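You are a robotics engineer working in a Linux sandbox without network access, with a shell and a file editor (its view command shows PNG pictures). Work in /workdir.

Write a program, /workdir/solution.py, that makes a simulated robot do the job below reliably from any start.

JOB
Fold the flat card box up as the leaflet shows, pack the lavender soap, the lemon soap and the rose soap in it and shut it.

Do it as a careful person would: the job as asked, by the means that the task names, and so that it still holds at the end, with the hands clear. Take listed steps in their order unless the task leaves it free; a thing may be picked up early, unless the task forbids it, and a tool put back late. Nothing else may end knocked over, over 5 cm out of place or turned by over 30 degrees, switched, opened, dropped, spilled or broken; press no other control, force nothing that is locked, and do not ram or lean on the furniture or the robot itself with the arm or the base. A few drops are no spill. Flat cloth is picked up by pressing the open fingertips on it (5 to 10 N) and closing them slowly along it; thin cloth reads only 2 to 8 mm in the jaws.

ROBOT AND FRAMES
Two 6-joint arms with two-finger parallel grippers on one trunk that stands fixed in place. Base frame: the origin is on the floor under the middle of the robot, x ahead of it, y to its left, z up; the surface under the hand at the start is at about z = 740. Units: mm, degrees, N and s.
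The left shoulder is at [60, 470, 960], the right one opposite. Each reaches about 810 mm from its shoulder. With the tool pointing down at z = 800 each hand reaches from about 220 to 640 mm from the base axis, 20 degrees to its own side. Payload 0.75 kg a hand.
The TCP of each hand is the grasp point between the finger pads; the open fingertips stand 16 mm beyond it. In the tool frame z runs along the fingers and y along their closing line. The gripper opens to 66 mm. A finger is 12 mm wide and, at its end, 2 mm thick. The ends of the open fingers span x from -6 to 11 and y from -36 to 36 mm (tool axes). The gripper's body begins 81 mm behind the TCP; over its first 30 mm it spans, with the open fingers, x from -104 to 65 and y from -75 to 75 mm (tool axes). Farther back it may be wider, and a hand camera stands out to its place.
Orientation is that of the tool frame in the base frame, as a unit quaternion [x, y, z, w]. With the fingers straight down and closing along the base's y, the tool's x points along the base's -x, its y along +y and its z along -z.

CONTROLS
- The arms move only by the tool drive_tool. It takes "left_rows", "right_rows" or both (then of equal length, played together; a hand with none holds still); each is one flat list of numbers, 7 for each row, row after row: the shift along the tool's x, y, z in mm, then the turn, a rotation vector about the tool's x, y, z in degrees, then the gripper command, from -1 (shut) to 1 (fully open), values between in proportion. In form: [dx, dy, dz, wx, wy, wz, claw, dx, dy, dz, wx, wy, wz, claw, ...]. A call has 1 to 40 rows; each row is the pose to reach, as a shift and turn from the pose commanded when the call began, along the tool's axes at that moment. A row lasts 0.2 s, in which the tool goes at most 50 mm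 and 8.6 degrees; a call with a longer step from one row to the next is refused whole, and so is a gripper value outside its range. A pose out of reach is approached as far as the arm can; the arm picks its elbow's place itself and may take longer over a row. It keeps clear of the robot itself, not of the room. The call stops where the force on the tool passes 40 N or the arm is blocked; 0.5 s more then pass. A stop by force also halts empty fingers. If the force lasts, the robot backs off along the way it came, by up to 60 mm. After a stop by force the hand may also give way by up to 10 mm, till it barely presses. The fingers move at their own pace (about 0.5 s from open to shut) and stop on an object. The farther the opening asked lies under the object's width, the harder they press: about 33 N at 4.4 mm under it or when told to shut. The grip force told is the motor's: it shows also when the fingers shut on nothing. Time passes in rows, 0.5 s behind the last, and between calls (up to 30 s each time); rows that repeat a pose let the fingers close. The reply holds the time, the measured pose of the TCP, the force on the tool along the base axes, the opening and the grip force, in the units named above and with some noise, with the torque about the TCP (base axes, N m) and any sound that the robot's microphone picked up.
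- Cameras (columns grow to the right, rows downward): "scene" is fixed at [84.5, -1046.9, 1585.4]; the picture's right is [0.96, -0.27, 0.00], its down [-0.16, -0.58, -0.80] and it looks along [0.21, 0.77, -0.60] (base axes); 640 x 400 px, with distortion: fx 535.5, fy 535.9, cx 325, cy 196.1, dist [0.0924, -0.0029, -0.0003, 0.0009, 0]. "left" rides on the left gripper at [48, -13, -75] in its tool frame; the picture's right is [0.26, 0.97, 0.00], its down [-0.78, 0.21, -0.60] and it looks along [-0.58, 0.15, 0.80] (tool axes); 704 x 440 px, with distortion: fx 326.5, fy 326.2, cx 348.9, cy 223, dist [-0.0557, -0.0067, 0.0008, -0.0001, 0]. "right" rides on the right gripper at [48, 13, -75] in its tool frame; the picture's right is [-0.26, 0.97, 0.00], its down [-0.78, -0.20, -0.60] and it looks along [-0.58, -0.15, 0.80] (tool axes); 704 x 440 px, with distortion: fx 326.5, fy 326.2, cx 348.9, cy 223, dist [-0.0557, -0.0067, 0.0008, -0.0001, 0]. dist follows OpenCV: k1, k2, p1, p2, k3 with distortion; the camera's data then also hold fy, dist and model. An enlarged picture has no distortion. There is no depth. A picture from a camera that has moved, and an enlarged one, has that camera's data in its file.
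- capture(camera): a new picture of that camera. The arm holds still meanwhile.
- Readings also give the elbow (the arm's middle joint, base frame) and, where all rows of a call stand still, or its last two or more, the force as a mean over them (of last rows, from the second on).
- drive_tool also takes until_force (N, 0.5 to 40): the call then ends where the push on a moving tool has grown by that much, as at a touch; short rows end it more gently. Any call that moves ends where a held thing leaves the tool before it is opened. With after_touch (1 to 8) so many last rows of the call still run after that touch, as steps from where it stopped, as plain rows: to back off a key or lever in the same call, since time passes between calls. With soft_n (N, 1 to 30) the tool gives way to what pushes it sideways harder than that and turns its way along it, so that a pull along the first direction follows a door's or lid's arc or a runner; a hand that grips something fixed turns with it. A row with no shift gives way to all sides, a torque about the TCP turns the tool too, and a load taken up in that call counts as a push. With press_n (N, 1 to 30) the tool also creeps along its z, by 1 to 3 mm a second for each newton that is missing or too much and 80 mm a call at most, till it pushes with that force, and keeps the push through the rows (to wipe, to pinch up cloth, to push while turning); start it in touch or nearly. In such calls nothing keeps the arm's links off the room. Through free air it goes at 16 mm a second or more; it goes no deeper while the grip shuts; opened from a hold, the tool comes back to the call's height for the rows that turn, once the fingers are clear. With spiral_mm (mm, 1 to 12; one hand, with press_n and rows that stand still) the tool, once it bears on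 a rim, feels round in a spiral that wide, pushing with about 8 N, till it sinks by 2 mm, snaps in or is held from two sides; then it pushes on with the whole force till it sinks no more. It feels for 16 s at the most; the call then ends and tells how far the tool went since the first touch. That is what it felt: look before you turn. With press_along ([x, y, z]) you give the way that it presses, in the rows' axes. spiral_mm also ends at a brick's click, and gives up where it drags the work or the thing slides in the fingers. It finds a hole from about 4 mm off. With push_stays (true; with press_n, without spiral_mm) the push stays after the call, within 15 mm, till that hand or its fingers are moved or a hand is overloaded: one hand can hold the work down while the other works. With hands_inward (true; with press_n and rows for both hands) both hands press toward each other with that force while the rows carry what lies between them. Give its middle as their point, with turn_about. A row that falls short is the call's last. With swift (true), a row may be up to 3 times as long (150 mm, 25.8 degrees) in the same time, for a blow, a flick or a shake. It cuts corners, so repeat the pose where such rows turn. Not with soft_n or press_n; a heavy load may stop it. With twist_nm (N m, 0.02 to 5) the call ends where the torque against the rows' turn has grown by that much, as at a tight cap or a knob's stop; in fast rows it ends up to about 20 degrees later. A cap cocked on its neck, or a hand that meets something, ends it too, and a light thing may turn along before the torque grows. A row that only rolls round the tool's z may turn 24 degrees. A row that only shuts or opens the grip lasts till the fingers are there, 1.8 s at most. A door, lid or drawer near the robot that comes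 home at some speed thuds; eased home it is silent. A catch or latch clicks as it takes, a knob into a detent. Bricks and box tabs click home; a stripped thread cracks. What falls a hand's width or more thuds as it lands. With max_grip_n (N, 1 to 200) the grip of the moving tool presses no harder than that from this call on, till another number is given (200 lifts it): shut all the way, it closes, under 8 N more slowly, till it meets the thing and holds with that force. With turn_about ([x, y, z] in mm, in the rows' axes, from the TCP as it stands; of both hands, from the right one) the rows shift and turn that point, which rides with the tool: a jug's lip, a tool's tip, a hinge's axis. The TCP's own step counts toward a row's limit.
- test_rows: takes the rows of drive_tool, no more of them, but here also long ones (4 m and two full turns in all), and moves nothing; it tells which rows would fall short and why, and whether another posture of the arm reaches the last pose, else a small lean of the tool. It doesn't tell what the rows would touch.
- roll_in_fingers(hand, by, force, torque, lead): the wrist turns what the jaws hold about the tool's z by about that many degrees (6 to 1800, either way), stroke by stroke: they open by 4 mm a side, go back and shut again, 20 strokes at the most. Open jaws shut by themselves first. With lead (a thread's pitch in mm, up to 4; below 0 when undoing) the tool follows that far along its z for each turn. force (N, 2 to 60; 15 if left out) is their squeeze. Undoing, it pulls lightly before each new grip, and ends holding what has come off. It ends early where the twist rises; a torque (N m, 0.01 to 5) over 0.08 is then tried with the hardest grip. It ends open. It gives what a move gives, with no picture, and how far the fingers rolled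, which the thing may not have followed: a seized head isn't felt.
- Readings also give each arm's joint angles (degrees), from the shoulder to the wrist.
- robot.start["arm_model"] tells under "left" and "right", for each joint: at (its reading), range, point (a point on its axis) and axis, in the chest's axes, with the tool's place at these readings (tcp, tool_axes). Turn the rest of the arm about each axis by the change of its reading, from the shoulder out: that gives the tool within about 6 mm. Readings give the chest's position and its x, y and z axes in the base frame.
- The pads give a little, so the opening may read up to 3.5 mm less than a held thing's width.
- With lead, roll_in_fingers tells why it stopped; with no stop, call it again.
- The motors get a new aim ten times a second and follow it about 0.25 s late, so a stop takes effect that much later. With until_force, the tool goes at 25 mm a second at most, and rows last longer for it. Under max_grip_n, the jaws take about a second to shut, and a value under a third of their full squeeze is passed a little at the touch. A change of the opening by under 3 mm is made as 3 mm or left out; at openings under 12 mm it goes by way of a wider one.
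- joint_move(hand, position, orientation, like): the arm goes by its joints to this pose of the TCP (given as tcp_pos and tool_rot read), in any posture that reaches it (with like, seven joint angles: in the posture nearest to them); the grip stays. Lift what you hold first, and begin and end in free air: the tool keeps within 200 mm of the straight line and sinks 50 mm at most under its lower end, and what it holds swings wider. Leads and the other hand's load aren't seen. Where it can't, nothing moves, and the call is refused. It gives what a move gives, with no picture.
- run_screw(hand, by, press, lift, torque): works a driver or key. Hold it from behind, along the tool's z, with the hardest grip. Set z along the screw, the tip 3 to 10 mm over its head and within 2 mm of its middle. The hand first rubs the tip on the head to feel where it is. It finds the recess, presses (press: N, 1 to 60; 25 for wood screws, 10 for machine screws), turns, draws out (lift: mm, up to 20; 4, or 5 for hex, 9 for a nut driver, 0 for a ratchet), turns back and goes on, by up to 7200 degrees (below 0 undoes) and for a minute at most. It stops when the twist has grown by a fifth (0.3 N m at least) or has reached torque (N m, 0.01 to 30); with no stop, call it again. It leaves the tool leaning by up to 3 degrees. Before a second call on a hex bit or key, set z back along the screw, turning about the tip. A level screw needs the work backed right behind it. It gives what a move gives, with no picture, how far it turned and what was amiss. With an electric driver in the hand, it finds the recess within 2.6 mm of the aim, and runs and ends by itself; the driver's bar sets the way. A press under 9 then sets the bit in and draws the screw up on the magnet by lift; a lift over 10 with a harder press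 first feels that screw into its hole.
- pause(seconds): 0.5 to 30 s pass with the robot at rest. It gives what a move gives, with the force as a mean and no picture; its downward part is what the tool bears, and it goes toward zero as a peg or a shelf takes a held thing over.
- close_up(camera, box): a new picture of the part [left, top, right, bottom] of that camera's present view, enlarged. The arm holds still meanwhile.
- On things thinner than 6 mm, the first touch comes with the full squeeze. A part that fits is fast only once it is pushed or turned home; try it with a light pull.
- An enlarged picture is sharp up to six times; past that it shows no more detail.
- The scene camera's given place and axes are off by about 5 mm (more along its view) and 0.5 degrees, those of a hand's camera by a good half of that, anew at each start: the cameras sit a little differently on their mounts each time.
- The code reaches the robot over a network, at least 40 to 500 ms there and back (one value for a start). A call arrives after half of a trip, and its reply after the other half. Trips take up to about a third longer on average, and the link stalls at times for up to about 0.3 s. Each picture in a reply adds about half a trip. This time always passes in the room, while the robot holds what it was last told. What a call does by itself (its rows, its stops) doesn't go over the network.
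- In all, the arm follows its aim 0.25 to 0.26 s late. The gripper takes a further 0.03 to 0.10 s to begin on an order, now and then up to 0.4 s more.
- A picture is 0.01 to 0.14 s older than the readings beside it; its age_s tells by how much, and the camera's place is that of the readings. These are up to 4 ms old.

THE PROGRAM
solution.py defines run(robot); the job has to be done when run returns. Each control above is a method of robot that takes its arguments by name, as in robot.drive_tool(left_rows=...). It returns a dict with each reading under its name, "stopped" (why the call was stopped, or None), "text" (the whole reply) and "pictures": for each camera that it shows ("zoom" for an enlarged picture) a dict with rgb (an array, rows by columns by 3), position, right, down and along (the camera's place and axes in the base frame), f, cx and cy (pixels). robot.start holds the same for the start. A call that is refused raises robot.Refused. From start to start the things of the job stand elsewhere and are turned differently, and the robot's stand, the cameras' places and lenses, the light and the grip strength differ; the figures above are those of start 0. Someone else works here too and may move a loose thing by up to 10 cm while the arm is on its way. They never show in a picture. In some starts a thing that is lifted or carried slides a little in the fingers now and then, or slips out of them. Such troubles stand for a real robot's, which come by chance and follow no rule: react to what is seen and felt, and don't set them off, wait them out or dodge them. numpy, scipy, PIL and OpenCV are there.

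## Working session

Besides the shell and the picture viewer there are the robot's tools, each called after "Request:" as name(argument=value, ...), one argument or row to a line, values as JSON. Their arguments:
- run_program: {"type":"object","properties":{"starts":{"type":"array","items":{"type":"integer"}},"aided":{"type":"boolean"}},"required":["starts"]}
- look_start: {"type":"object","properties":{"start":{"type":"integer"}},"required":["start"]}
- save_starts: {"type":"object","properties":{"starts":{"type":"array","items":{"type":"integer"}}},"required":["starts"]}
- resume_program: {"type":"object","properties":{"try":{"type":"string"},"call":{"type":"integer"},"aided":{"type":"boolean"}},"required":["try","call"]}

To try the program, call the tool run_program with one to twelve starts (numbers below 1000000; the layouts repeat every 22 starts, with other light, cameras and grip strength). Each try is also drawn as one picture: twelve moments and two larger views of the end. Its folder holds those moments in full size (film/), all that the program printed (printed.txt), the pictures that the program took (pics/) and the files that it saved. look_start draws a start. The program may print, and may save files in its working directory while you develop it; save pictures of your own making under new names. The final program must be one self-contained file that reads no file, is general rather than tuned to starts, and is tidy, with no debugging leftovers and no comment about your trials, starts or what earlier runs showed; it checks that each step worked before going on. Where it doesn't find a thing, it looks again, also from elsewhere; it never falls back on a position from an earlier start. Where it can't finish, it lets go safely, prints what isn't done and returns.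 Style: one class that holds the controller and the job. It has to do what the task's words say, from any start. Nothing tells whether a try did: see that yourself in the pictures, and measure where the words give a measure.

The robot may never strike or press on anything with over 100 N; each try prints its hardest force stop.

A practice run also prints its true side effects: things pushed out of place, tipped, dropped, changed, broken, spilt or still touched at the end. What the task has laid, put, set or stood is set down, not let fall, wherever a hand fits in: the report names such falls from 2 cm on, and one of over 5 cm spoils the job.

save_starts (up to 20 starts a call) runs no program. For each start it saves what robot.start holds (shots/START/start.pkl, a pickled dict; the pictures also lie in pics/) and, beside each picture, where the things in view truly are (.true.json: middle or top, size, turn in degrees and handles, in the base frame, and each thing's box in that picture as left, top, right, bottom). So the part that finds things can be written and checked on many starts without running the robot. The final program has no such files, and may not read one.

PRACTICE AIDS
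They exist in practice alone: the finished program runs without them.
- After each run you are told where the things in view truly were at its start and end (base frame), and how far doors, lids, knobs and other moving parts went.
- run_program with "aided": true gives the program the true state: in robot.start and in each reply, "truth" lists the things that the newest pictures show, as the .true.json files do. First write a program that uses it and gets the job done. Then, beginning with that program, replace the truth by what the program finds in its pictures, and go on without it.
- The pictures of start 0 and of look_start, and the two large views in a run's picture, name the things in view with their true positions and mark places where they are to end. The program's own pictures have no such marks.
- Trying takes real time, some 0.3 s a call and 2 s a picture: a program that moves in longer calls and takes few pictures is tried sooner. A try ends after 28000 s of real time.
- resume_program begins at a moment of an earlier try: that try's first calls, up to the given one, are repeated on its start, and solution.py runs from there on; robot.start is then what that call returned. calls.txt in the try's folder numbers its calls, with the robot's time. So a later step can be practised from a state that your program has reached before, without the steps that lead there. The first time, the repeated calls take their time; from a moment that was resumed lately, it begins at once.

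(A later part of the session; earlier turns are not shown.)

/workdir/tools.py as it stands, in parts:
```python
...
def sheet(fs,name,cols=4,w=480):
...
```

```bash
cd /workdir && cat tools.py | head -60; cat src/9_job.py
```

```text
import json,cv2,numpy as np,pickle,glob
def load(f):
    d=json.load(open(f.replace('.png','.json'))); d={k:(np.array(v) if isinstance(v,list) else v) for k,v in d.items()}
    d['rgb']=cv2.imread(f)[:,:,::-1].copy(); return d
def proj(c,P):
    q=(np.asarray(P,float)-c['position'])@np.array([c['right'],c['down'],c['along']]).T
    x,y=q[...,0]/q[...,2],q[...,1]/q[...,2]
    if 'dist' in c:
        k1,k2,p1,p2,k3=c['dist']; r=x*x+y*y; g=1+k1*r+k2*r*r+k3*r**3
        x,y=x*g+2*p1*x*y+p2*(r+2*x*x), y*g+p1*(r+2*y*y)+2*p2*x*y
    return np.stack([c['f']*x+c['cx'],c.get('fy',c['f'])*y+c['cy']],-1)
def rect(c,x0,x1,y0,y1,s,z=743):
    # picture: x to the right = -y (base), down = -x
    Y,X=np.meshgrid(np.arange(y1,y0,-1/s),np.arange(x1,x0,-1/s))
    uv=proj(c,np.stack([X,Y,X*0+z],-1)).astype(np.float32)
    return cv2.remap(c['rgb'],uv[...,0],uv[...,1],cv2.INTER_CUBIC)
def save(n,im): cv2.imwrite(f'/workdir/v/{n}.png',im[:,:,::-1])
def sheet(fs,name,cols=4,w=480):
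    ims=[]
    for f in fs:
        m=cv2.imread(f) if isinstance(f,str) else np.ascontiguousarray(f[:,:,::-1])
        m=cv2.resize(m,(w,w*5//8),interpolation=cv2.INTER_AREA)
        if isinstance(f,str): cv2.putText(m,f.split('/')[-1][:-4],(4,16),0,.5,(0,0,255),2)
        ims.append(m)
    while len(ims)%cols: ims.append(ims[0]*0)
    cv2.imwrite(f'/workdir/v/{name}.png',np.vstack([np.hstack(ims[i:i+cols]) for i in range(0,len(ims),cols)]))

    # ------------------------------------------------------------------ the job

    def fold(self, *steps):
        """Makes one of these folds, whichever suits the box's place; returns the hand that made it."""
        plan = self.arrange(self.any_plan, steps)
        self.perform(plan)
        return plan.hand

    def expect(self, least, *hinges):
        slope = sum(self.angles[name] for name in hinges)
        if slope < least:
            raise Trouble(f'the {hinges[-1]} has come to only {slope:.0f} degrees')

    def raise_side(self, name):
        """Bends a side far over, so that it springs back to upright; the floor turns its ears outward."""
        ears = [ear for ear in EARS if PANELS[ear].parent == name]
        if self.angles[name] < 86:
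            push = 14 + 2 * min(self.again, 2)
            hand = self.fold(Step(self.wall_options(name, 156, 90, push, 5.5), [name, *ears], [name]))
            self.angles.update(dict.fromkeys(ears, -28.))
            self.look(hand, name)
        self.angles.update(dict.fromkeys(ears, np.clip(3.7 * (84 - self.angles[name]), -37, 0)))
        self.angles[name] = min(self.angles[name], 92.)
        self.expect(84, name)

    def turn_in_ear(self):
        self.fold(*(Step(self.twist_options(name, {name: 153}, {name: 90}, (33, 7.3), (90, 78, 102), FLAT_SPOTS),
                         [name, PANELS[name].parent], [name]) for name in EARS if name not in self.folded))
        self.folded.add(self.doubtful[-1])

    def raise_front(self):
        push = 10 + 1.5 * min(self.again, 2)
        hand = self.fold(Step(self.wall_options('front wall', 112, 57, push, 3.5), FRONT, FRONT[:1]))
        self.angles.update({'front wall': 42., 'wall top': 2., 'inner wall': 0.})
        self.look(hand, 'front wall')
        self.expect(34, 'front wall')
        self.clicks = 0

    def roll_front(self):
        """Rolls the front wall over, and wipes it down till both its tabs have been heard to click."""
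        if self.angles['inner wall'] >= 45 and self.angles['front wall'] < 78:
            self.angles.update({'wall top': 54., 'inner wall': 64.})
        plan = self.arrange(self.best_plan, Step(self.roll_options(), FRONT + EARS[:2], FRONT[:1]))
        self.perform(plan._replace(keys=plan.keys[:-1]))
        for _ in range(2):
            if self.clicks < 2:
                self.follow(plan.hand, plan.keys[-10:-1])
        self.follow(plan.hand, plan.keys[-1:])
        if self.clicks < 2:
            raise Trouble('the tabs of the inner wall have not clicked home')

    def raise_back(self):
        hand = self.fold(Step(self.wall_options('back wall', 103, 52, 8, 1.3, 8), LID, LID[:1]))
        self.angles.update({'back wall': 36., 'lid': 5., 'flap': 1.})
        self.look(hand, 'back wall')
        self.expect(24, 'back wall')

    def fold_wing(self):
        hand = self.fold(*(Step(self.twist_options(name, {name: 160}, {name: 90}, (27, 58), (48, 55, 62), dwell=4),
                                [name, 'flap', 'lid'], ['back wall', name])
                           for name in WINGS if name not in self.folded))
        self.look(hand, 'back wall')
        self.folded.add(self.doubtful[-1])

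    def fold_flap(self):
        """Folds the flap only so far that it stays springy: its friction is what keeps the lid shut."""
        wall = self.angles['back wall']
        options = self.twist_options('flap', {'flap': 134, 'back wall': wall - 12, 'lid': 0},
                                     {'flap': 76, 'back wall': wall - 6, 'lid': 4}, (22, 0), (0, 20, -20, 35, -35))
        self.look(self.fold(Step(options, LID, ['back wall', 'flap'])), 'back wall')
        self.folded.add('flap')

    def pack_soaps(self):
        """Packs the soaps in their order; one that gives trouble waits till the others are out of its way."""
        waiting = [name for name in self.order if name not in self.packed]
        self.let_go()
        for name in waiting:
            if name not in self.soaps:
                self.seek_soap(name)
        for name in waiting:
            self.order.append(self.order.pop(self.order.index(name)))
            self.pack(name)

    def shut(self):
        """Shuts the lid; if its wings have caught on the sides before, they and the flap are folded anew first."""
        while not self.folded.issuperset(WINGS):
            self.fold_wing()
        if 'flap' not in self.folded:
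            self.fold_flap()
        try:
            hand = self.swing_lid()
        except Jam:
            self.folded -= {*WINGS, 'flap'}
            self.angles.update({'back wall': 43., 'lid': 18., **dict.fromkeys(WINGS, 84.)})
            raise
        self.look(hand, 'lid')
        self.expect(175, 'back wall', 'lid')

    def back_off(self, hand):
        """Takes a free hand that is close to something a little way back or up, whichever the arm can do."""
        pose, gap = self.tool(hand), max(self.gap[hand], 30)
        here = self.ik(hand, pose)
        if min(self.clearance(hand, here, gap, self.panel_frames()), self.apart(hand, here, gap)) < 20:
            ways = np.array([pose @ shift(0, 0, -45), shift(0, 0, 45) @ pose,
                             shift(*45 * unit(unit(SHOULDER[hand] - pose[:3, 3]) + UP)) @ pose])
            q, _, margin = self.postures(hand, ways, gap, np.zeros(3), tips=0)
            margin = np.fmin(margin, self.apart(hand, q, gap)).clip(max=5)
            self.move({hand: [Way(pose, gap), Way(ways[margin.argmax()], gap)]})

    def withdraw(self):
        """Takes the hands off the work, the one that holds the card last, puts a held soap back, and parks them."""
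        waiting = sorted(HANDS, key=lambda hand: hand in self.holding)
        for hand in 2 * waiting:
            with suppress(Trouble):
                if hand in waiting:
                    (self.let_go if hand in self.holding else self.back_off)(hand)
                    waiting.remove(hand)
        if self.load:
            self.set_down(*self.load)
        self.park(*HANDS)

    def attempt(self, step, tries=8):
        """Does a step, and after trouble begins it anew from a fresh look; tells whether it worked."""
        self.doubtful, self.overloads = (), 0
        for self.again in range(tries):
            try:
                if self.again:
                    self.withdraw()
                if self.again and self.room is not None:
                    crease = self.crease(self.doubtful[-1]) if self.doubtful else np.eye(4)
                    self.look(self.nearest_hand((self.box @ crease)[:3, 3]), *self.doubtful)
                step()
                return True
            except (Trouble, self.robot.Refused, *EMPTY_SEARCH) as trouble:
                print(f'Trouble: {trouble}')
        return False

    def steps(self):
        return [('find the blank', self.get_bearings),
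                *(('raise a side', partial(self.raise_side, name)) for name in SIDES),
                *[('turn in an ear', self.turn_in_ear)] * len(EARS),
                ('raise the front wall', self.raise_front),
                ('roll the inner wall over and click it home', self.roll_front),
                ('raise the back wall', self.raise_back),
                *[('fold a wing of the lid', self.fold_wing)] * len(WINGS),
                ('fold the flap', self.fold_flap),
                ('pack the soaps', self.pack_soaps),
                ('shut the lid', self.shut)]

    def do_job(self):
        steps = self.steps()
        while steps and self.attempt(steps[0][1]):
            steps.pop(0)
        with suppress(Trouble, self.robot.Refused, *EMPTY_SEARCH):
            self.withdraw()
        print('Not done: ' + '; '.join(step[0] for step in steps) if steps else 'The box is folded, packed and shut.')


def run(robot):
    BoxPacker(robot).do_job()
```

View /workdir/runs/089_start231/film.png

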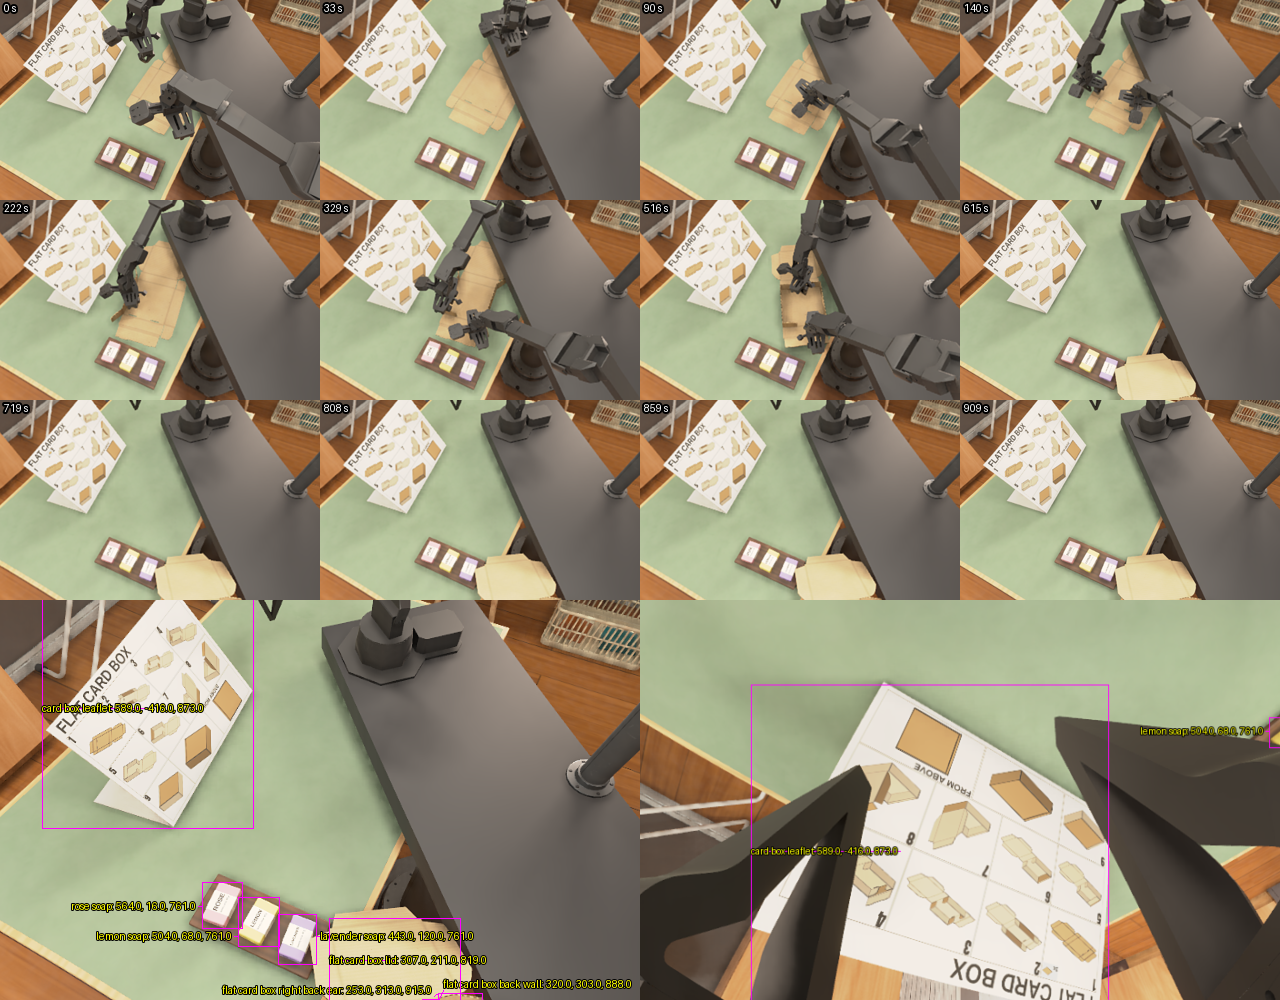

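```bash
cd /workdir && python3 -c "
import tools,glob
fs=[sorted(glob.glob(d+'/film/*.png'))[-1] for d in sorted(glob.glob('runs/089_*'))]
print(fs)
tools.sheet(fs,'s',4,400)"; wc -l src/*; grep -n "def " src/7* src/8* src/6* src/5*
```

```text
['runs/089_start220/film/11_975s.png', 'runs/089_start223/film/11_929s.png', 'runs/089_start225/film/11_974s.png', 'runs/089_start227/film/11_1368s.png', 'runs/089_start228/film/11_1043s.png', 'runs/089_start229/film/11_948s.png', 'runs/089_start230/film/11_1150s.png', 'runs/089_start231/film/11_909s.png', 'runs/089_start233/film/11_965s.png', 'runs/089_start234/film/11_1139s.png', 'runs/089_start235/film/11_983s.png', 'runs/089_start237/film/11_1128s.png']
   253 src/1_geo.py
   326 src/2_ctl.py
   272 src/3_vis.py
   306 src/4_plan.py
   172 src/5_fold.py
    86 src/6_move.py
   220 src/7_pack.py
    47 src/8_shut.py
   161 src/9_job.py
  1843 total
src/7_pack.py:4:    def soap_scores(self, view, name, poses):
src/7_pack.py:11:        def colours(points):
src/7_pack.py:37:    def find_soaps(self, view, base=BOARD):
src/7_pack.py:62:    def in_box(self, point):
src/7_pack.py:65:    def soaps_in(self, view):
src/7_pack.py:75:    def see_soap(self, view, name):
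src/7_pack.py:82:    def seek_soap(self, name):
src/7_pack.py:84:        def places():
src/7_pack.py:111:    def nearest_hand(point):
src/7_pack.py:114:    def grip_margins(self, hand, poses, gap, box, name):
src/7_pack.py:123:    def other_soaps(self, box, name):
src/7_pack.py:126:    def soap_room(self, top, box, name):
src/7_pack.py:131:    def soap_plan(self, box, name):
src/7_pack.py:147:    def draw_soap(self, name):
src/7_pack.py:168:    def set_down(self, hand, pose):
src/7_pack.py:183:    def fetch_soap(self, name):
src/7_pack.py:208:    def pack(self, name):
src/8_shut.py:4:    def tuck_path(self, hand, box, drop=0.):
src/8_shut.py:14:    def lid_plan(self, box, step):
src/8_shut.py:20:    def tuck_flap(self, hand, box, raised, lowered, drop):
src/8_shut.py:39:    def swing_lid(self):
src/6_move.py:4:    def wall_grips(self, walls=NAMES):
src/6_move.py:14:    def way_to(self, goal):
src/6_move.py:29:    def carry(self, hand, grip, goal):
src/6_move.py:37:    def drag(self, hand, hold, wanted, force):
src/6_move.py:51:    def slide(self, hand, hold, goal):
src/6_move.py:55:    def places(self):
src/6_move.py:65:    def arrange(self, planner, step):
src/5_fold.py:4:    def crease(self, name):
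src/5_fold.py:8:    def round_crease(self, name, along, flip, gap, entry, lean, sway):
src/5_fold.py:15:        def bent(slope):
src/5_fold.py:20:        def key(slope, radius, push=0., fold=0., speed=60., tracked=False, panel=None, tip=0.):
src/5_fold.py:30:    def wall_options(self, name, top, rest, push, fold, tip=0.):
src/5_fold.py:70:    def twist_options(self, name, top, rest, spot, headings, holds=None, dwell=1):
src/5_fold.py:80:        def stages(a, b, count):
src/5_fold.py:86:            def key(angles, gap=0., back=0., speed=60.):
src/5_fold.py:99:    def roll_options(self):
src/5_fold.py:110:            def rolling(angles, radius, fold=0., pull=0., off=0., gap=46.):
src/5_fold.py:116:            def catching(distance, height, lean=35., push=0.):
src/5_fold.py:120:            def straddling(gap, height, press=0., speed=25., place=along, **more):
src/5_fold.py:142:    def lid_options(self):
src/5_fold.py:147:            def bent(slope):
src/5_fold.py:151:            def key(slope, fold=0., push=0., beyond=0., panel=None):
```

View /workdir/v/s.png

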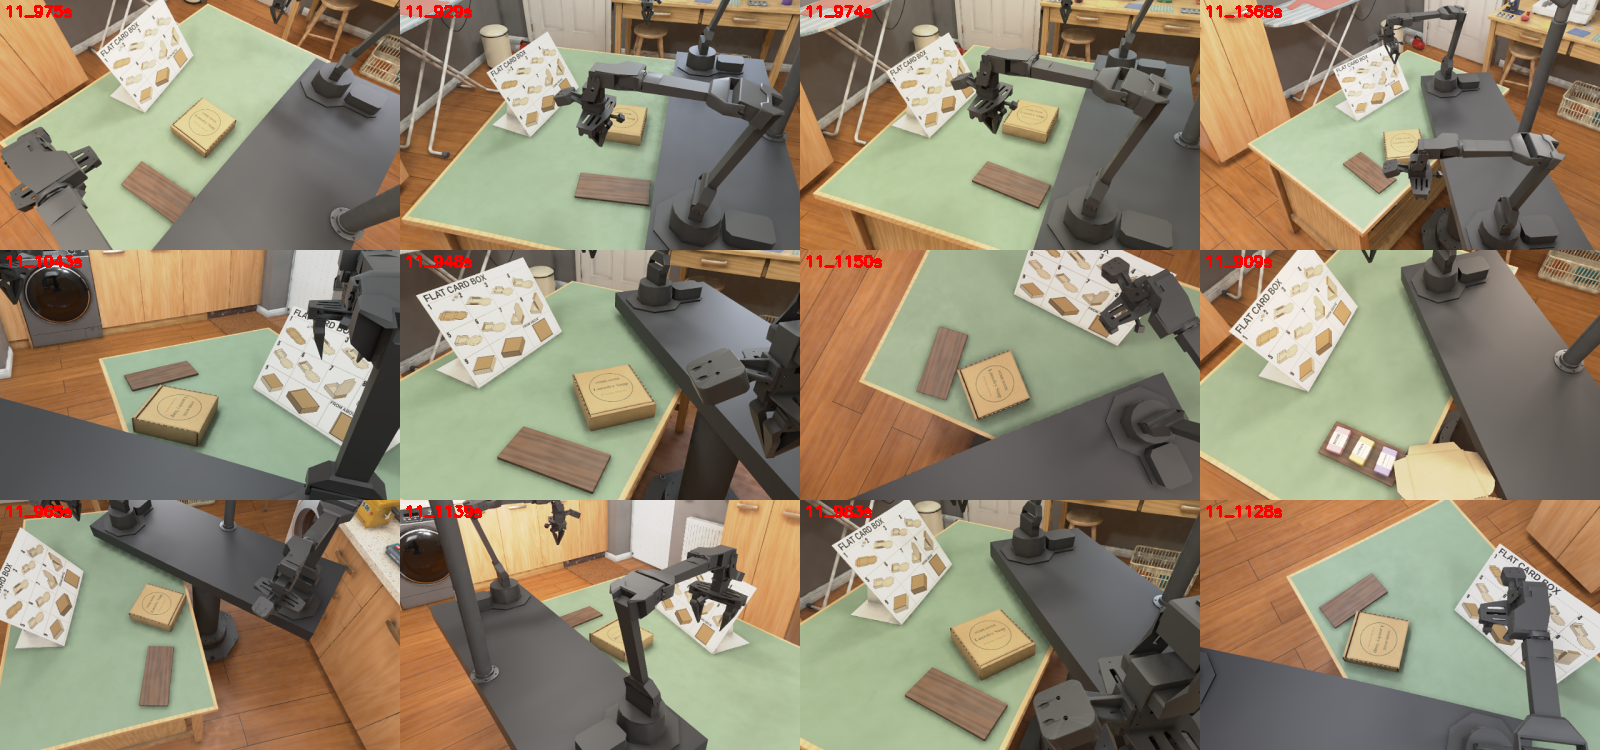

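```bash
cd /workdir && cat src/2_ctl.py src/5_fold.py
```

```text
class BoxPacker:
    """The controller of the two arms and the job."""

    def __init__(self, robot):
        self.robot = robot
        self.joints = {}                                    # as read
        self.clicks = 0                                     # heard so far
        self.read(robot.start)
        self.offset = {h: np.zeros(6) for h in HANDS}       # true joint angles less those read
        self.mount0 = {h: inv(self.fk(h, self.joints[h])) @ self.camera_pose(robot.start['pictures'][h])
                       for h in HANDS}
        self.mount = dict(self.mount0)
        self.squint = np.eye(4)                             # how the scene camera is turned from its given axes
        self.optics = {h: (self.lens(robot.start['pictures'][h]), robot.start['pictures'][h]['rgb'].shape[1::-1])
                       for h in HANDS}
        self.aim = dict(self.joints)                        # where the joints are wanted
        self.commanded = {h: self.fk(h, self.joints[h]) for h in HANDS}
        self.unsure = set()                                 # hands whose commanded pose a stop has changed
        self.slip = {h: np.zeros(6) for h in HANDS}         # which way each joint moved last
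        self.gap = {h: OPEN for h in HANDS}
        self.force = {h: np.zeros(3) for h in HANDS}
        self.holding = {}                                   # the poses in which hands hold the card
        self.pinching = dict.fromkeys(HANDS, False)         # whether they do so by a wall
        self.box = shift(0, 0, TABLE)
        self.angles = dict.fromkeys(NAMES, 0.)
        self.watched = False                                # whether it was seen since it was last free or worked on
        self.looker = 'left'                                # the hand that saw it last
        self.folded = set()                                 # the ears, wings and flap that are done
        self.doubtful = ()                                  # the hinges that are being worked on
        self.top = self.room = self.tall = None             # distance maps: to the table's edge, to things on it
        self.lean = np.zeros(3)                             # how far the leaflet recedes for each mm of height
        self.soaps = {}                                     # the poses of their tops, as last seen
        self.packed = {}                                    # the same in the box's frame, once they lie in it
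        self.load = None                                    # the hand that holds a soap, and where it took it
        self.order = list(HUES)
        self.again = 0                                      # how often the present step has failed
        self.overloads = 0                                  # how often by too much force on the holding hand
        self.random = np.random.default_rng(0)

    # ------------------------------------------------------------------ kinematics

    @staticmethod
    def links(hand, q):
        """The frames of the six joints and of the tool."""
        s = SIGN[hand]
        frames = [shift(*SHOULDER[hand]) @ rz(s * q[..., 0])]
        for step in (ry(q[..., 1]), shift(*UPPER_ARM) @ ry(q[..., 2]), shift(0, 0, FOREARM) @ rz(s * q[..., 3]),
                     ry(q[..., 4]), rz(s * q[..., 5]), shift(0, 0, WRIST)):
            frames.append(frames[-1] @ step)
        return frames

    def fk(self, hand, q):
        return self.links(hand, q)[-1]

    @staticmethod
    def ik(hand, pose):
        """Joint angles with the elbow up and the wrist bent down; NaN where out of reach."""
        s, upper = SIGN[hand], np.linalg.norm(UPPER_ARM)
        wrist = pose[..., :3, 3] - pose[..., :3, 2] * WRIST - SHOULDER[hand]
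        cos = ((wrist ** 2).sum(-1) - upper ** 2 - FOREARM ** 2) / (2 * upper * FOREARM)
        bend = np.arccos(np.where(abs(cos) <= 1, cos, np.nan))
        crank = np.arctan2(UPPER_ARM[0], UPPER_ARM[2])
        q2 = np.degrees(np.arctan2(np.hypot(wrist[..., 0], wrist[..., 1]), wrist[..., 2]) - crank
                        - np.arctan2(FOREARM * np.sin(bend), upper + FOREARM * np.cos(bend)))
        q3 = np.degrees(bend + crank)
        w = ry(-q2 - q3) @ rz(-heading(wrist)) @ pose
        return np.stack([s * heading(wrist), q2, q3, s * heading(w[..., :2, 2]),
                         np.degrees(np.arccos(np.clip(w[..., 2, 2], -1, 1))),
                         s * heading(w[..., 2, :2] * [-1, 1])], -1)

    def yielding(self, hand, q, force):
        """How far the soft joints give under a force that the fingertips exert."""
        frames, s = self.links(hand, q), SIGN[hand]
        axes = np.stack([k * f[..., :3, i] for f, i, k in zip(frames, (2, 1, 1, 2, 1, 2), (s, 1, 1, s, 1, s))], -2)
        arms = apply(frames[-1], TIP)[..., None, :] - np.stack([f[..., :3, 3] for f in frames[:6]], -2)
        return (np.cross(axes, arms) * np.asarray(force)[..., None, :]).sum(-1) / 1000 / JOINT_STIFFNESS

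    @staticmethod
    def sag(q):
        return np.array([0, -.43 - np.sin(np.radians(q[1] + 11.2)), -.55, 0, 0, 0])

    def tool(self, hand):
        """Where the tool truly is."""
        return self.fk(hand, self.joints[hand] + self.offset[hand])

    def wanted(self, hand):
        return self.aim[hand] + self.offset[hand]

    # ------------------------------------------------------------------ driving the arms

    def read(self, reply):
        self.reply = reply
        self.clicks += reply.get('heard', '').count('click')
        for hand in HANDS:
            coarse = np.delete(np.array(reply[hand + '_joint angles'], float), 2)
            pose = shift(*reply[hand + '_tcp_pos'])
            pose[:3, :3] = Rotation.from_quat(reply[hand + '_tool_rot']).as_matrix()
            fine = self.ik(hand, pose)
            self.joints[hand] = fine if abs(fine - coarse).max() < 1 else coarse

    def settle(self, hand, q):
        """Commands true joint angles outright, so that the commanded pose is known again."""
        q = q - self.offset[hand]
        pose = self.fk(hand, q + self.sag(q))
        self.read(self.robot.joint_move(hand=hand, position=list(pose[:3, 3]), like=list(np.insert(q, 2, 0)),
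                                        orientation=list(Rotation.from_matrix(pose[:3, :3]).as_quat())))
        self.commanded[hand], self.aim[hand], self.force[hand] = pose, q, np.zeros(3)
        self.slip[hand] = np.clip((q - self.joints[hand]) / JOINT_FRICTION, -1, 1)
        self.unsure.discard(hand)

    def move(self, paths, speed=60., turn=30., **options):
        """Moves each hand in straight lines through its waypoints, all hands in step."""
        now = {h: Way(self.fk(h, self.wanted(h)), self.gap[h], self.force[h]) for h in paths}
        rows = []
        for k in range(max(map(len, paths.values()))):
            goal = {h: path[min(k, len(path) - 1)] for h, path in paths.items()}
            steps = 1
            for h in paths:
                d = to_vector(inv(now[h].pose) @ goal[h].pose)
                steps = max(steps, 5 * np.linalg.norm(d[:3]) / speed, 5 * np.linalg.norm(d[3:]) / turn,
                            abs(goal[h].gap - now[h].gap) / 20,
                            np.linalg.norm(np.subtract(goal[h].force, now[h].force)) / 2.5)
            for t in np.linspace(0, 1, int(np.ceil(steps - .01)) + 1)[1:]:
                rows.append({h: (self.ik(h, blend(now[h].pose, goal[h].pose, t)),
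                                 now[h].gap + t * (goal[h].gap - now[h].gap),
                                 now[h].force + t * np.subtract(goal[h].force, now[h].force)) for h in paths})
            now = goal
        self.play(rows, **options)

    def play(self, rows, **options):
        """Drives through rows of (true joint angles, opening, force), making up for sag, friction and give."""
        hands = list(rows[0])
        if not all(((q > JOINT_MIN) & (q < JOINT_MAX)).all() for row in rows for q, _, _ in row.values()):
            raise Trouble('a move is out of reach')
        goals = []
        for row in rows:
            goals.append({})
            for h, (true, self.gap[h], self.force[h]) in row.items():
                q = true - self.offset[h]
                self.slip[h] = np.clip(self.slip[h] + (q - self.aim[h]) / .08, -1, 1)
                self.aim[h] = q
                goals[-1][h] = self.fk(h, q + self.sag(q) + JOINT_FRICTION * self.slip[h]
                                       + self.yielding(h, true, self.force[h])), self.gap[h]
        while goals:
            goals = self.drive(goals, options)

    def drive(self, goals, options):
        """Sends as many rows of (commanded pose, opening) as one call takes, and returns the others."""
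        hands, last, rows = list(goals[0]), self.commanded, []
        for goal in goals:
            d = np.array([to_vector(inv(last[h]) @ goal[h][0]) for h in hands])
            parts = int(max(np.linalg.norm(d[:, :3], axis=1).max() / 48, np.linalg.norm(d[:, 3:], axis=1).max() / 8.3))
            rows += [{h: (blend(last[h], goal[h][0], t), goal[h][1]) for h in hands}
                     for t in np.linspace(0, 1, parts + 2)[1:]]
            last = {h: goal[h][0] for h in hands}
        flat = {h + '_rows': [round(float(v), 4) for row in rows[:40] for v in (
            *to_vector(inv(self.commanded[h]) @ row[h][0]), np.clip(2 * row[h][1] / OPEN - 1, -1, 1))] for h in hands}
        self.read(self.robot.drive_tool(**flat, **options))
        why = self.reply['stopped'] or next((v for k, v in self.reply.items() if 'out of reach' in k), None)
        if not why:
            self.commanded.update({h: rows[:40][-1][h][0] for h in hands})
            return rows[40:]
        self.commanded.update({h: self.fk(h, self.joints[h] + .7 * self.sag(self.joints[h])) for h in hands})
        self.unsure.update(hands)
        if slipped := re.search(r'row (\d+).*left the tool', why):
            return rows[int(slipped[1]):] or rows[-1:]
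        for h in hands:
            self.aim[h], self.force[h] = self.joints[h], np.zeros(3)
            self.overloads += h in self.holding and f'({h} hand): the force' in why
        raise Trouble(why)

    # ------------------------------------------------------------------ keeping clear

    def panel_frames(self, box=None, **angles):
        """Each panel's frame: its hinge's frame, turned with the panel."""
        angles = {**self.angles, **angles}
        frames = {'floor': (self.box if box is None else box) @ HINGE['floor']}
        for name in NAMES[1:]:
            frames[name] = frames[PANELS[name].parent] @ LINK[name] @ ry(-angles[name])
        return frames

    def spheres(self, hand, q, gap):
        """Centres and radii of spheres that fill an arm: fingers, palm, then the links."""
        frames = self.links(hand, q)
        own = np.vstack([FINGERS, PALM, CUFF])
        spread = np.zeros((len(own), 3))
        spread[:len(FINGERS), 1] = np.sign(FINGERS[:, 1]) / 2
        centres = apply(frames[-1], own[:, :3] + spread * np.asarray(gap)[..., None, None])
        return np.concatenate([centres, apply(frames[2], SLEEVE[:, :3]), apply(frames[1], ARM[:, :3])], -2), RADII

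    def off_robot(self, hand, q):
        """How far an arm keeps from the robot's plate and its own shoulder, truly and as the robot reckons."""
        centres, radii = self.spheres(hand, np.array([q, q - self.offset[hand]]), OPEN)
        ahead = centres[..., 0] - PLATE_FRONT
        above = np.maximum(centres[..., 2] - PLATE_TOP, PLATE_BOTTOM - centres[..., 2])
        plate = np.hypot(np.maximum(ahead, 0), np.maximum(above, 0)) + np.minimum(np.maximum(ahead, above), 0)
        plate[1] -= 4
        shoulder = np.linalg.norm(centres - np.clip(centres, SHOULDER[hand] - 130 * UP, SHOULDER[hand]), axis=-1) - 90
        return (np.minimum(plate, shoulder) - radii).min((0, -1))

    def clearance(self, hand, q, gap, panels=None, tips=0):
        """How far an arm keeps from the robot, the table, things on it and the given panels.

        So many spheres at the fingers' ends may touch the table and the panels."""
        centres, radii = self.spheres(hand, q, gap)
        height = centres[..., 2] - self.box[2, 3]
        room = np.max([self.lookup(self.tall, centres), self.lookup(self.tall, centres - height[..., None] * self.lean),
                       height - TALLEST], axis=0)
        room[..., tips:] = np.minimum(room, height)[..., tips:]
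        for pose in self.soaps.values():
            room[..., tips:] = np.minimum(room, self.off_soap(pose, centres))[..., tips:]
        for name, frame in (panels or {}).items():
            local, (low, high) = apply(inv(frame), centres[..., tips:, :]), EXTENT[NAMES.index(name)]
            room[..., tips:] = np.minimum(room[..., tips:], np.linalg.norm(
                local - np.clip(local, low, high), axis=-1) - CARD / 2)
        return np.minimum((room - radii).min(-1), self.off_robot(hand, q))

    @staticmethod
    def off_soap(top, points):
        return np.linalg.norm(np.maximum(abs(apply(inv(top), points) + SOAP[2] / 2 * UP) - SOAP / 2, 0), axis=-1)

    @staticmethod
    def between(a, b, links_only=False):
        """The room between the spheres of two arms."""
        a, b = a.astype(np.float32), b.astype(np.float32)
        square = (a ** 2).sum(-1)[..., None] + (b ** 2).sum(-1)[..., None, :] - 2 * a @ np.swapaxes(b, -1, -2)
        room = np.sqrt(np.maximum(square, 0)) - (RADII + RADII[:, None]).astype(np.float32)
        if links_only:
            room[..., :len(FINGERS) + len(PALM), :len(FINGERS) + len(PALM)] = np.inf
        return room.min((-1, -2))

    def apart(self, hand, q, gap):
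        """How far an arm keeps from the other one, truly and as the robot reckons."""
        other = OTHER[hand]
        true = self.between(self.spheres(hand, q, gap)[0], self.spheres(other, self.wanted(other), self.gap[other])[0])
        reckoned = self.between(self.spheres(hand, q - self.offset[hand], OPEN)[0],
                                self.spheres(other, self.ik(other, self.commanded[other]), OPEN)[0], links_only=True)
        return np.fmin(true, reckoned + 6)

    @staticmethod
    def ease(q):
        """How far joint angles keep from their limits and from awkward postures, scaled to compare with mm."""
        low, high = np.array([-104, -90, 26, -140, 14, -172]), np.array([104, 68, 172, 140, 122, 172])
        return np.nan_to_num((np.minimum(q - low, high - q) * [2, 4, 1.5, 1, 1.2, 2]).min(-1), nan=-99)

    def travel(self, hand, way):
        """Takes a free hand to a waypoint by a path in joint space that touches nothing."""
        if hand in self.unsure:
            with suppress(self.robot.Refused):
                self.settle(hand, self.wanted(hand))
        panels, start, goal = self.panel_frames(), self.wanted(hand), self.ik(hand, way.pose)

        def room(q, gap):
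            return np.minimum(self.clearance(hand, q, gap, panels), self.apart(hand, q, gap))

        if self.gap[hand] != way.gap and room(start, way.gap) < min(12, room(start, self.gap[hand]) - 1):
            gap = self.gap[hand]
        else:
            gap = way.gap
        ends = room(np.array([start, goal]), gap) - 3
        nodes = [start, goal, self.ik(hand, self.park_pose(hand))]
        for q, rise in product((start, goal), (50, 110, 200)):
            nodes.append(self.ik(hand, shift(0, 0, rise) @ self.fk(hand, q)))
        nodes = np.array(nodes)
        nodes = np.vstack([nodes, nodes[self.random.integers(len(nodes), size=120)]
                           + self.random.normal(size=(120, 6)) * [15, 15, 15, 15, 15, 50]])
        usable = (self.ease(nodes) > 0) & (room(nodes, gap) > 20)
        usable[:2] = True
        nodes = nodes[usable]

        def free(a, b):
            q = np.linspace(nodes[a], nodes[b], int(abs(nodes[a] - nodes[b]).max() / 2) + 3)
            middles = self.fk(hand, q)[:, :3, 3]
            needed = np.min([end + np.linalg.norm(middles - self.fk(hand, nodes[i])[:3, 3], axis=1) / 8
                             for i, end in enumerate(ends)], axis=0)
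            return (room(q, gap) > np.minimum(needed, 20)).all()

        def length(a, b):
            return np.linalg.norm((nodes[a] - nodes[b]) * [2, 2, 1.5, 1, 1, 1]) + 10

        queue, seen = [(0., 0., [0])], set()
        while queue:
            _, cost, path = heapq.heappop(queue)
            if path[-1] in seen or len(path) > 1 and not free(*path[-2:]):
                continue
            if path[-1] == 1:
                break
            seen.add(path[-1])
            for n in set(range(len(nodes))) - seen:
                more = cost + length(path[-1], n)
                heapq.heappush(queue, (more + length(n, 1), more, path + [n]))
        else:
            raise NoPath(f'the {hand} hand finds no free path')
        rows = []
        for a, b in zip(nodes[path], nodes[path[1:]]):
            poses = self.fk(hand, np.linspace(a, b, 11))
            d = np.array([to_vector(step) for step in inv(poses[:-1]) @ poses[1:]])
            steps = max(np.linalg.norm(d[:, :3], axis=1).max() / 4.2, np.linalg.norm(d[:, 3:], axis=1).max() / .75)
            rows += [*np.linspace(a, b, int(steps) + 2)[1:], b]
        self.play([{hand: (q, gap, np.zeros(3))} for q in rows] + [{hand: (goal, way.gap, np.zeros(3))}])

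    @staticmethod
    def park_pose(hand):
        return shift(340, -440 * SIGN[hand], 1060) @ pointing(10 * SIGN[hand], 0, 0)

    def park(self, *hands):
        """Takes hands out of the way, the higher one first; a free hand that bars the path goes too."""
        def leave(hand):
            if abs(self.wanted(hand) - self.ik(hand, self.park_pose(hand))).max() > 1:
                self.travel(hand, Way(self.park_pose(hand), self.gap[hand]))

        for hand in sorted(hands, key=lambda hand: -self.tool(hand)[2, 3]):
            try:
                leave(hand)
            except NoPath:
                if OTHER[hand] in self.holding:
                    raise
                leave(OTHER[hand])
                leave(hand)

    @staticmethod
    def lookup(grid, points):
        """A map's values under points."""
        index = np.moveaxis(np.nan_to_num(points[..., :2] - MAP[0, 0, :2]), -1, 0) / CELL
        return map_coordinates(grid, index, order=1, mode='nearest')


    # ------------------------------------------------------------------ the ways of folding

    def crease(self, name):
        """A panel's hinge in the box's frame."""
        return self.panel_frames(np.eye(4))[PANELS[name].parent] @ LINK[name]

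    def round_crease(self, name, along, flip, gap, entry, lean, sway):
        """A maker of keys that put the outer fingertip on the outermost panel of those on a level hinge.

        A key is given by that panel's slope and the distance from its own hinge. At a flat panel the tool
        is square to the edge and leans by entry; as it rises the tool takes on the given lean and sway."""
        hinge, chain = self.crease(name), CHAINS.get(name, {name: 1})

        def bent(slope):
            elastic = min(slope / sum(chain.values()), ELASTIC)
            angles = {part: elastic * weight for part, weight in chain.items()}
            return {**angles, name: slope - sum(angles.values()) + elastic}

        def key(slope, radius, push=0., fold=0., speed=60., tracked=False, panel=None, tip=0.):
            share = np.clip((slope - 28) / 70, 0, 1)
            frame = self.panel_frames(np.eye(4), **bent(slope))[list(chain)[-1]]
            orientation = hinge @ rx(share * sway) @ pointing(180, entry + share * (lean - entry), flip)
            finger = np.sign(orientation[:3, 1] @ hinge[:3, 0])
            return Key(tip_at(apply(frame, [radius, along, -CARD / 2]), orientation, gap, finger), gap,
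                       frame[:3, :3] @ [-push, 0, fold], speed, bent(slope if panel is None else panel),
                       frame[:3, 2] if tracked else None, tip=tip)
        return key

    def wall_options(self, name, top, rest, push, fold, tip=0.):
        """Ways to raise a wall by the far edge of its outermost panel, up to a slope.

        The fingertip has to get under a flat panel's edge. Either the other hand tips the box by a wall
        for that, or the panel is first lifted by friction till its crease sets a little."""
        chain, options = CHAINS.get(name, [name]), []
        now, length = sum(self.angles[part] for part in chain), sum(LENGTH[part] for part in chain)
        pace, slack, depth = 14 + length / 7, 950 / length, 6 + length / 27
        edge = INNER_EDGE if name == 'front wall' else LENGTH[list(chain)[-1]]
        reach = EXTENT[NAMES.index(list(chain)[-1]), 1, 1] - 13
        for (lean, sway), along, flip, gap in product(((6, 0), (6, 20), (6, -20), (28, 0), (24, 20), (24, -20)),
                                                      (0, -reach, reach, -22, 22), (90, -90), (40., 62.)[bool(tip):]):
            key = self.round_crease(name, along, flip, gap, 18 if tip else 6, lean, sway)
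            against = [key(0, edge + 6, 0, -3, 30), key(0, edge, push / 4, -4, 20), key(0, edge, push, -5, 20),
                       key(0, edge, push, -1, 20), key(6, edge, push, fold * .4, pace)]
            if tip and now < 45:
                above = key(now + 4 * slack, edge + 20, panel=now)
                keys = [above, above._replace(tip=tip), key(slack / 4, edge + 14, tip=tip),
                        key(slack / 4, edge, speed=25., tip=tip), key(slack / 4, edge, push, speed=25., tip=tip),
                        key(slack, edge, push, fold / 2, pace, tip=tip / 2)]
            else:
                keys = [key(now + slack / 2, edge + 40, panel=now), key(max(now - slack, 4), edge + 12, panel=now)]
                if now < 5:
                    keys += [*against, *(key(26 * k, edge, push, fold * more, pace, k == 1) for k, more in
                                         ((.5, .7), (.75, .9), (1, 1), (.65, .3), (.3, -.2))),
                             key(8, edge + 10, speed=30.)]
                keys += against if now < 45 else [key(now - slack, edge - 4, panel=now)]
            if now < 45:
                keys += [key(14, edge - depth / 8, push, fold * .7, pace, True),
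                         key(34, edge - depth / 4, push * .9, fold, pace, True),
                         key(54, edge - depth / 2, push * .65, fold, pace, True)]
            keys += [key(slope, edge - depth, 0, fold, 2 * pace, True)
                     for slope in (*np.linspace(max(now, 76), top, 4), top)]
            keys += [key(top, edge - depth, 0, fold, 0),
                     *(key(slope, edge - depth) for slope in np.linspace(top, rest, 4)[1:]),
                     key(rest - slack, edge - depth, panel=rest), key(rest - slack, edge + 40, panel=rest)]
            line = apply(self.crease(name), [(x, along * .8, 0) for x in range(-150, -40, 20)])[:, :2]
            options.append((keys, None if tip else [tuple(spot) for spot in line.round()]))
        return options

    def twist_options(self, name, top, rest, spot, headings, holds=None, dwell=1):
        """Ways to pinch a panel at a spot and to turn it with the wrist.

        The tool comes from one of the headings in the panel's plane, on the side that lies higher.
        top and rest give the hinges' angles at the end of the fold and once the card has sprung back.
        The open jaws may start with a skew, which shortens the wrist's turn.
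        The longer the panel dwells at the top, the less it springs back."""
        upper = np.sign(self.crease(name)[2, 1] + .1)
        now, options = {part: self.angles[part] for part in top}, []

        def stages(a, b, count):
            return [{part: a[part] + t * (b[part] - a[part]) for part in a} for t in np.linspace(0, 1, count)]

        for skew, head, flip in product((0, 18, 34), headings, (90, -90)):
            grip = tip_at([spot[0], upper * spot[1], 0], rz(upper * head) @ ry(-90) @ rz(flip))

            def key(angles, gap=0., back=0., speed=60.):
                return Key(self.panel_frames(np.eye(4), **angles)[name] @ grip @ shift(0, 0, -back), gap,
                           np.zeros(3), speed, angles)

            wide, first = 34 + skew / 3 if name in EARS else 50, {**now, name: now[name] + skew}
            askew = shift(*(apply(key(now).pose, TIP) - apply(key(first).pose, TIP)))
            keys = [Key(askew @ key(first, back=back).pose, wide, angles=now) for back in (40, 0)]
            keys += [key(first), key(first)._replace(grip=SINGLE), *map(key, stages(first, top, 9)[1:-1]),
                     key(top)._replace(grip=SINGLE), *[key(top, speed=0)] * dwell, *map(key, stages(top, rest, 4)[1:]),
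                     key(rest, wide - 12), key(rest, wide - 12, 40)]
            options.append((keys, holds))
        return options

    def roll_options(self):
        """Ways to roll the wall top and the inner wall over with the leading finger, and to pinch them home.

        Then the jaws wipe down the wall with a light squeeze, so that its tabs click into their slots.
        A wall that was rolled before and has sprung open is caught between the fingers instead."""
        hinge, options, chain = self.crease('front wall'), [], CHAINS['front wall']
        now, wiped = [self.angles[name] for name in chain], (0, 40, -40)[self.again // 2 % 3]
        for along, flip, sway in product((0, -40, 40), (90, -90), (0, -20, 20, -35, 35)):
            orientation = hinge @ rx(sway) @ pointing(180, 0, flip)
            inner = -np.sign(orientation[:3, 1] @ hinge[:3, 0])

            def rolling(angles, radius, fold=0., pull=0., off=0., gap=46.):
                frame = self.panel_frames(np.eye(4), **dict(zip(chain, angles)))['inner wall']
                return Key(tip_at(apply(frame, [radius, along, -CARD / 2 - off]), orientation, gap, inner), gap,
                           frame[:3, :3] @ [pull, 0, fold], 40., dict(zip(chain, angles)),
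                           frame[:3, 2] if fold > 4 else None)

            def catching(distance, height, lean=35., push=0.):
                return Key(tip_at(apply(hinge, [distance, along, height]), hinge @ rx(sway) @ pointing(180, lean, flip),
                                  40, -inner), 40., -push * hinge[:3, 0], 30.)

            def straddling(gap, height, press=0., speed=25., place=along, **more):
                middle = apply(hinge, [-3.5 - max(0, gap - 20) / 2.4, place, height])
                return Key(tip_at(middle, orientation), gap, -press * UP, speed, dict.fromkeys(chain, 90), **more)

            if now[2] < 45:
                keys = [rolling(now, 70, off=45), rolling(now, 36, off=57), rolling((70, 8, 6), 18, 2, off=18),
                        rolling((90, 10, 8), 15, 4, off=5), rolling((90, 40, 12), 17, 8),
                        rolling((87, 70, 13), 17, 9, -2), rolling((85, 94, 14), 17, 10, -2),
                        rolling((88, 92, 22), 30, 7, 3, gap=42.), rolling((88, 90, 45), 36, 6, 4, gap=40.)]
            else:
                keys = [catching(75, 65), catching(60, 34), catching(28, 32), catching(3, 35, push=5),
                        catching(4, 28, 0, 3)]
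            keys += [straddling(38, 12, 7), straddling(38, 2, 9), straddling(36, 5), straddling(20, 5),
                     straddling(0, 5), straddling(0, 5, speed=0), straddling(0, 5, grip=DOUBLE), straddling(20, 5)]
            wiping = partial(straddling, speed=20., place=wiped)
            keys += [wiping(20, 12), wiping(0, 12), wiping(0, 12, grip=DOUBLE),
                     *(wiping(0, height, press, squeeze=10., grip=DOUBLE)
                       for height, press in ((12, 0), (12, 8), (11, 14), (10, 18), (10, 0))),
                     wiping(20, 10), wiping(20, 80, speed=60.)]
            options.append((keys, FLOOR_SPOTS))
        return options

    def lid_options(self):
        """Ways to swing the lid over with the shut fingers behind it, and to press it down."""
        hinge, first, options = self.crease('back wall'), self.angles['back wall'], []
        now = first + self.angles['lid']
        for sway, along, flip in product((0, 20, -20, 35, -35), (0, 30, -30), (90, -90)):
            def bent(slope):
                wall = min(90, first + .77 * (slope - now))
                return {'back wall': wall, 'lid': slope - wall}

            def key(slope, fold=0., push=0., beyond=0., panel=None):
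                frame = self.panel_frames(np.eye(4), **bent(slope))['lid']
                radius = np.interp(slope, (30, 70, 88, 104, 120, 132), (171, 166, 158, 145, 130, 122)) + beyond
                lean = np.interp(slope, (124, 155, 163), (45, 34, 30))
                pose = tip_at(apply(frame, [radius, along, -CARD / 2]), hinge @ rx(sway) @ pointing(180, lean, flip))
                return Key(pose, 0, frame[:3, :3] @ [-push, 0, fold], 50. if slope <= 120 else 30.,
                           bent(panel or slope), frame[:3, 2] if fold else None, held=slope <= 104 and now < 85,
                           jam=7 if 130 < slope < 160 else np.inf)

            if now < 45:
                under = max(now - 9, 2.5)
                keys = [key(now + 4, beyond=64, panel=now), key(under, beyond=34, panel=now),
                        key(under, beyond=3, panel=now), key(now + 4, 0, 2), key(now + 16, 1, 2),
                        key(max(now + 24, 48), 1.4, 1.5)]
            else:
                keys = [key(min(now, 170) - back, panel=now) for back in (28, 10)]
            keys += [key(slope, fold, float(slope <= 120)) for slope, fold in (
                (70, 1.5), (88, 2), (104, 2), (120, 2), (132, 1.6), (144, 1.6), (155, 1.6), (163, 1.6), (171, 2),
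                (176, 2.2), (179.5, 2.4), (179.5, 2.4)) if slope > min(now, 160)]
            keys += [keys[-1]._replace(speed=0), key(175, panel=180), key(150, panel=180)]
            options.append((keys, None))
        return options
```

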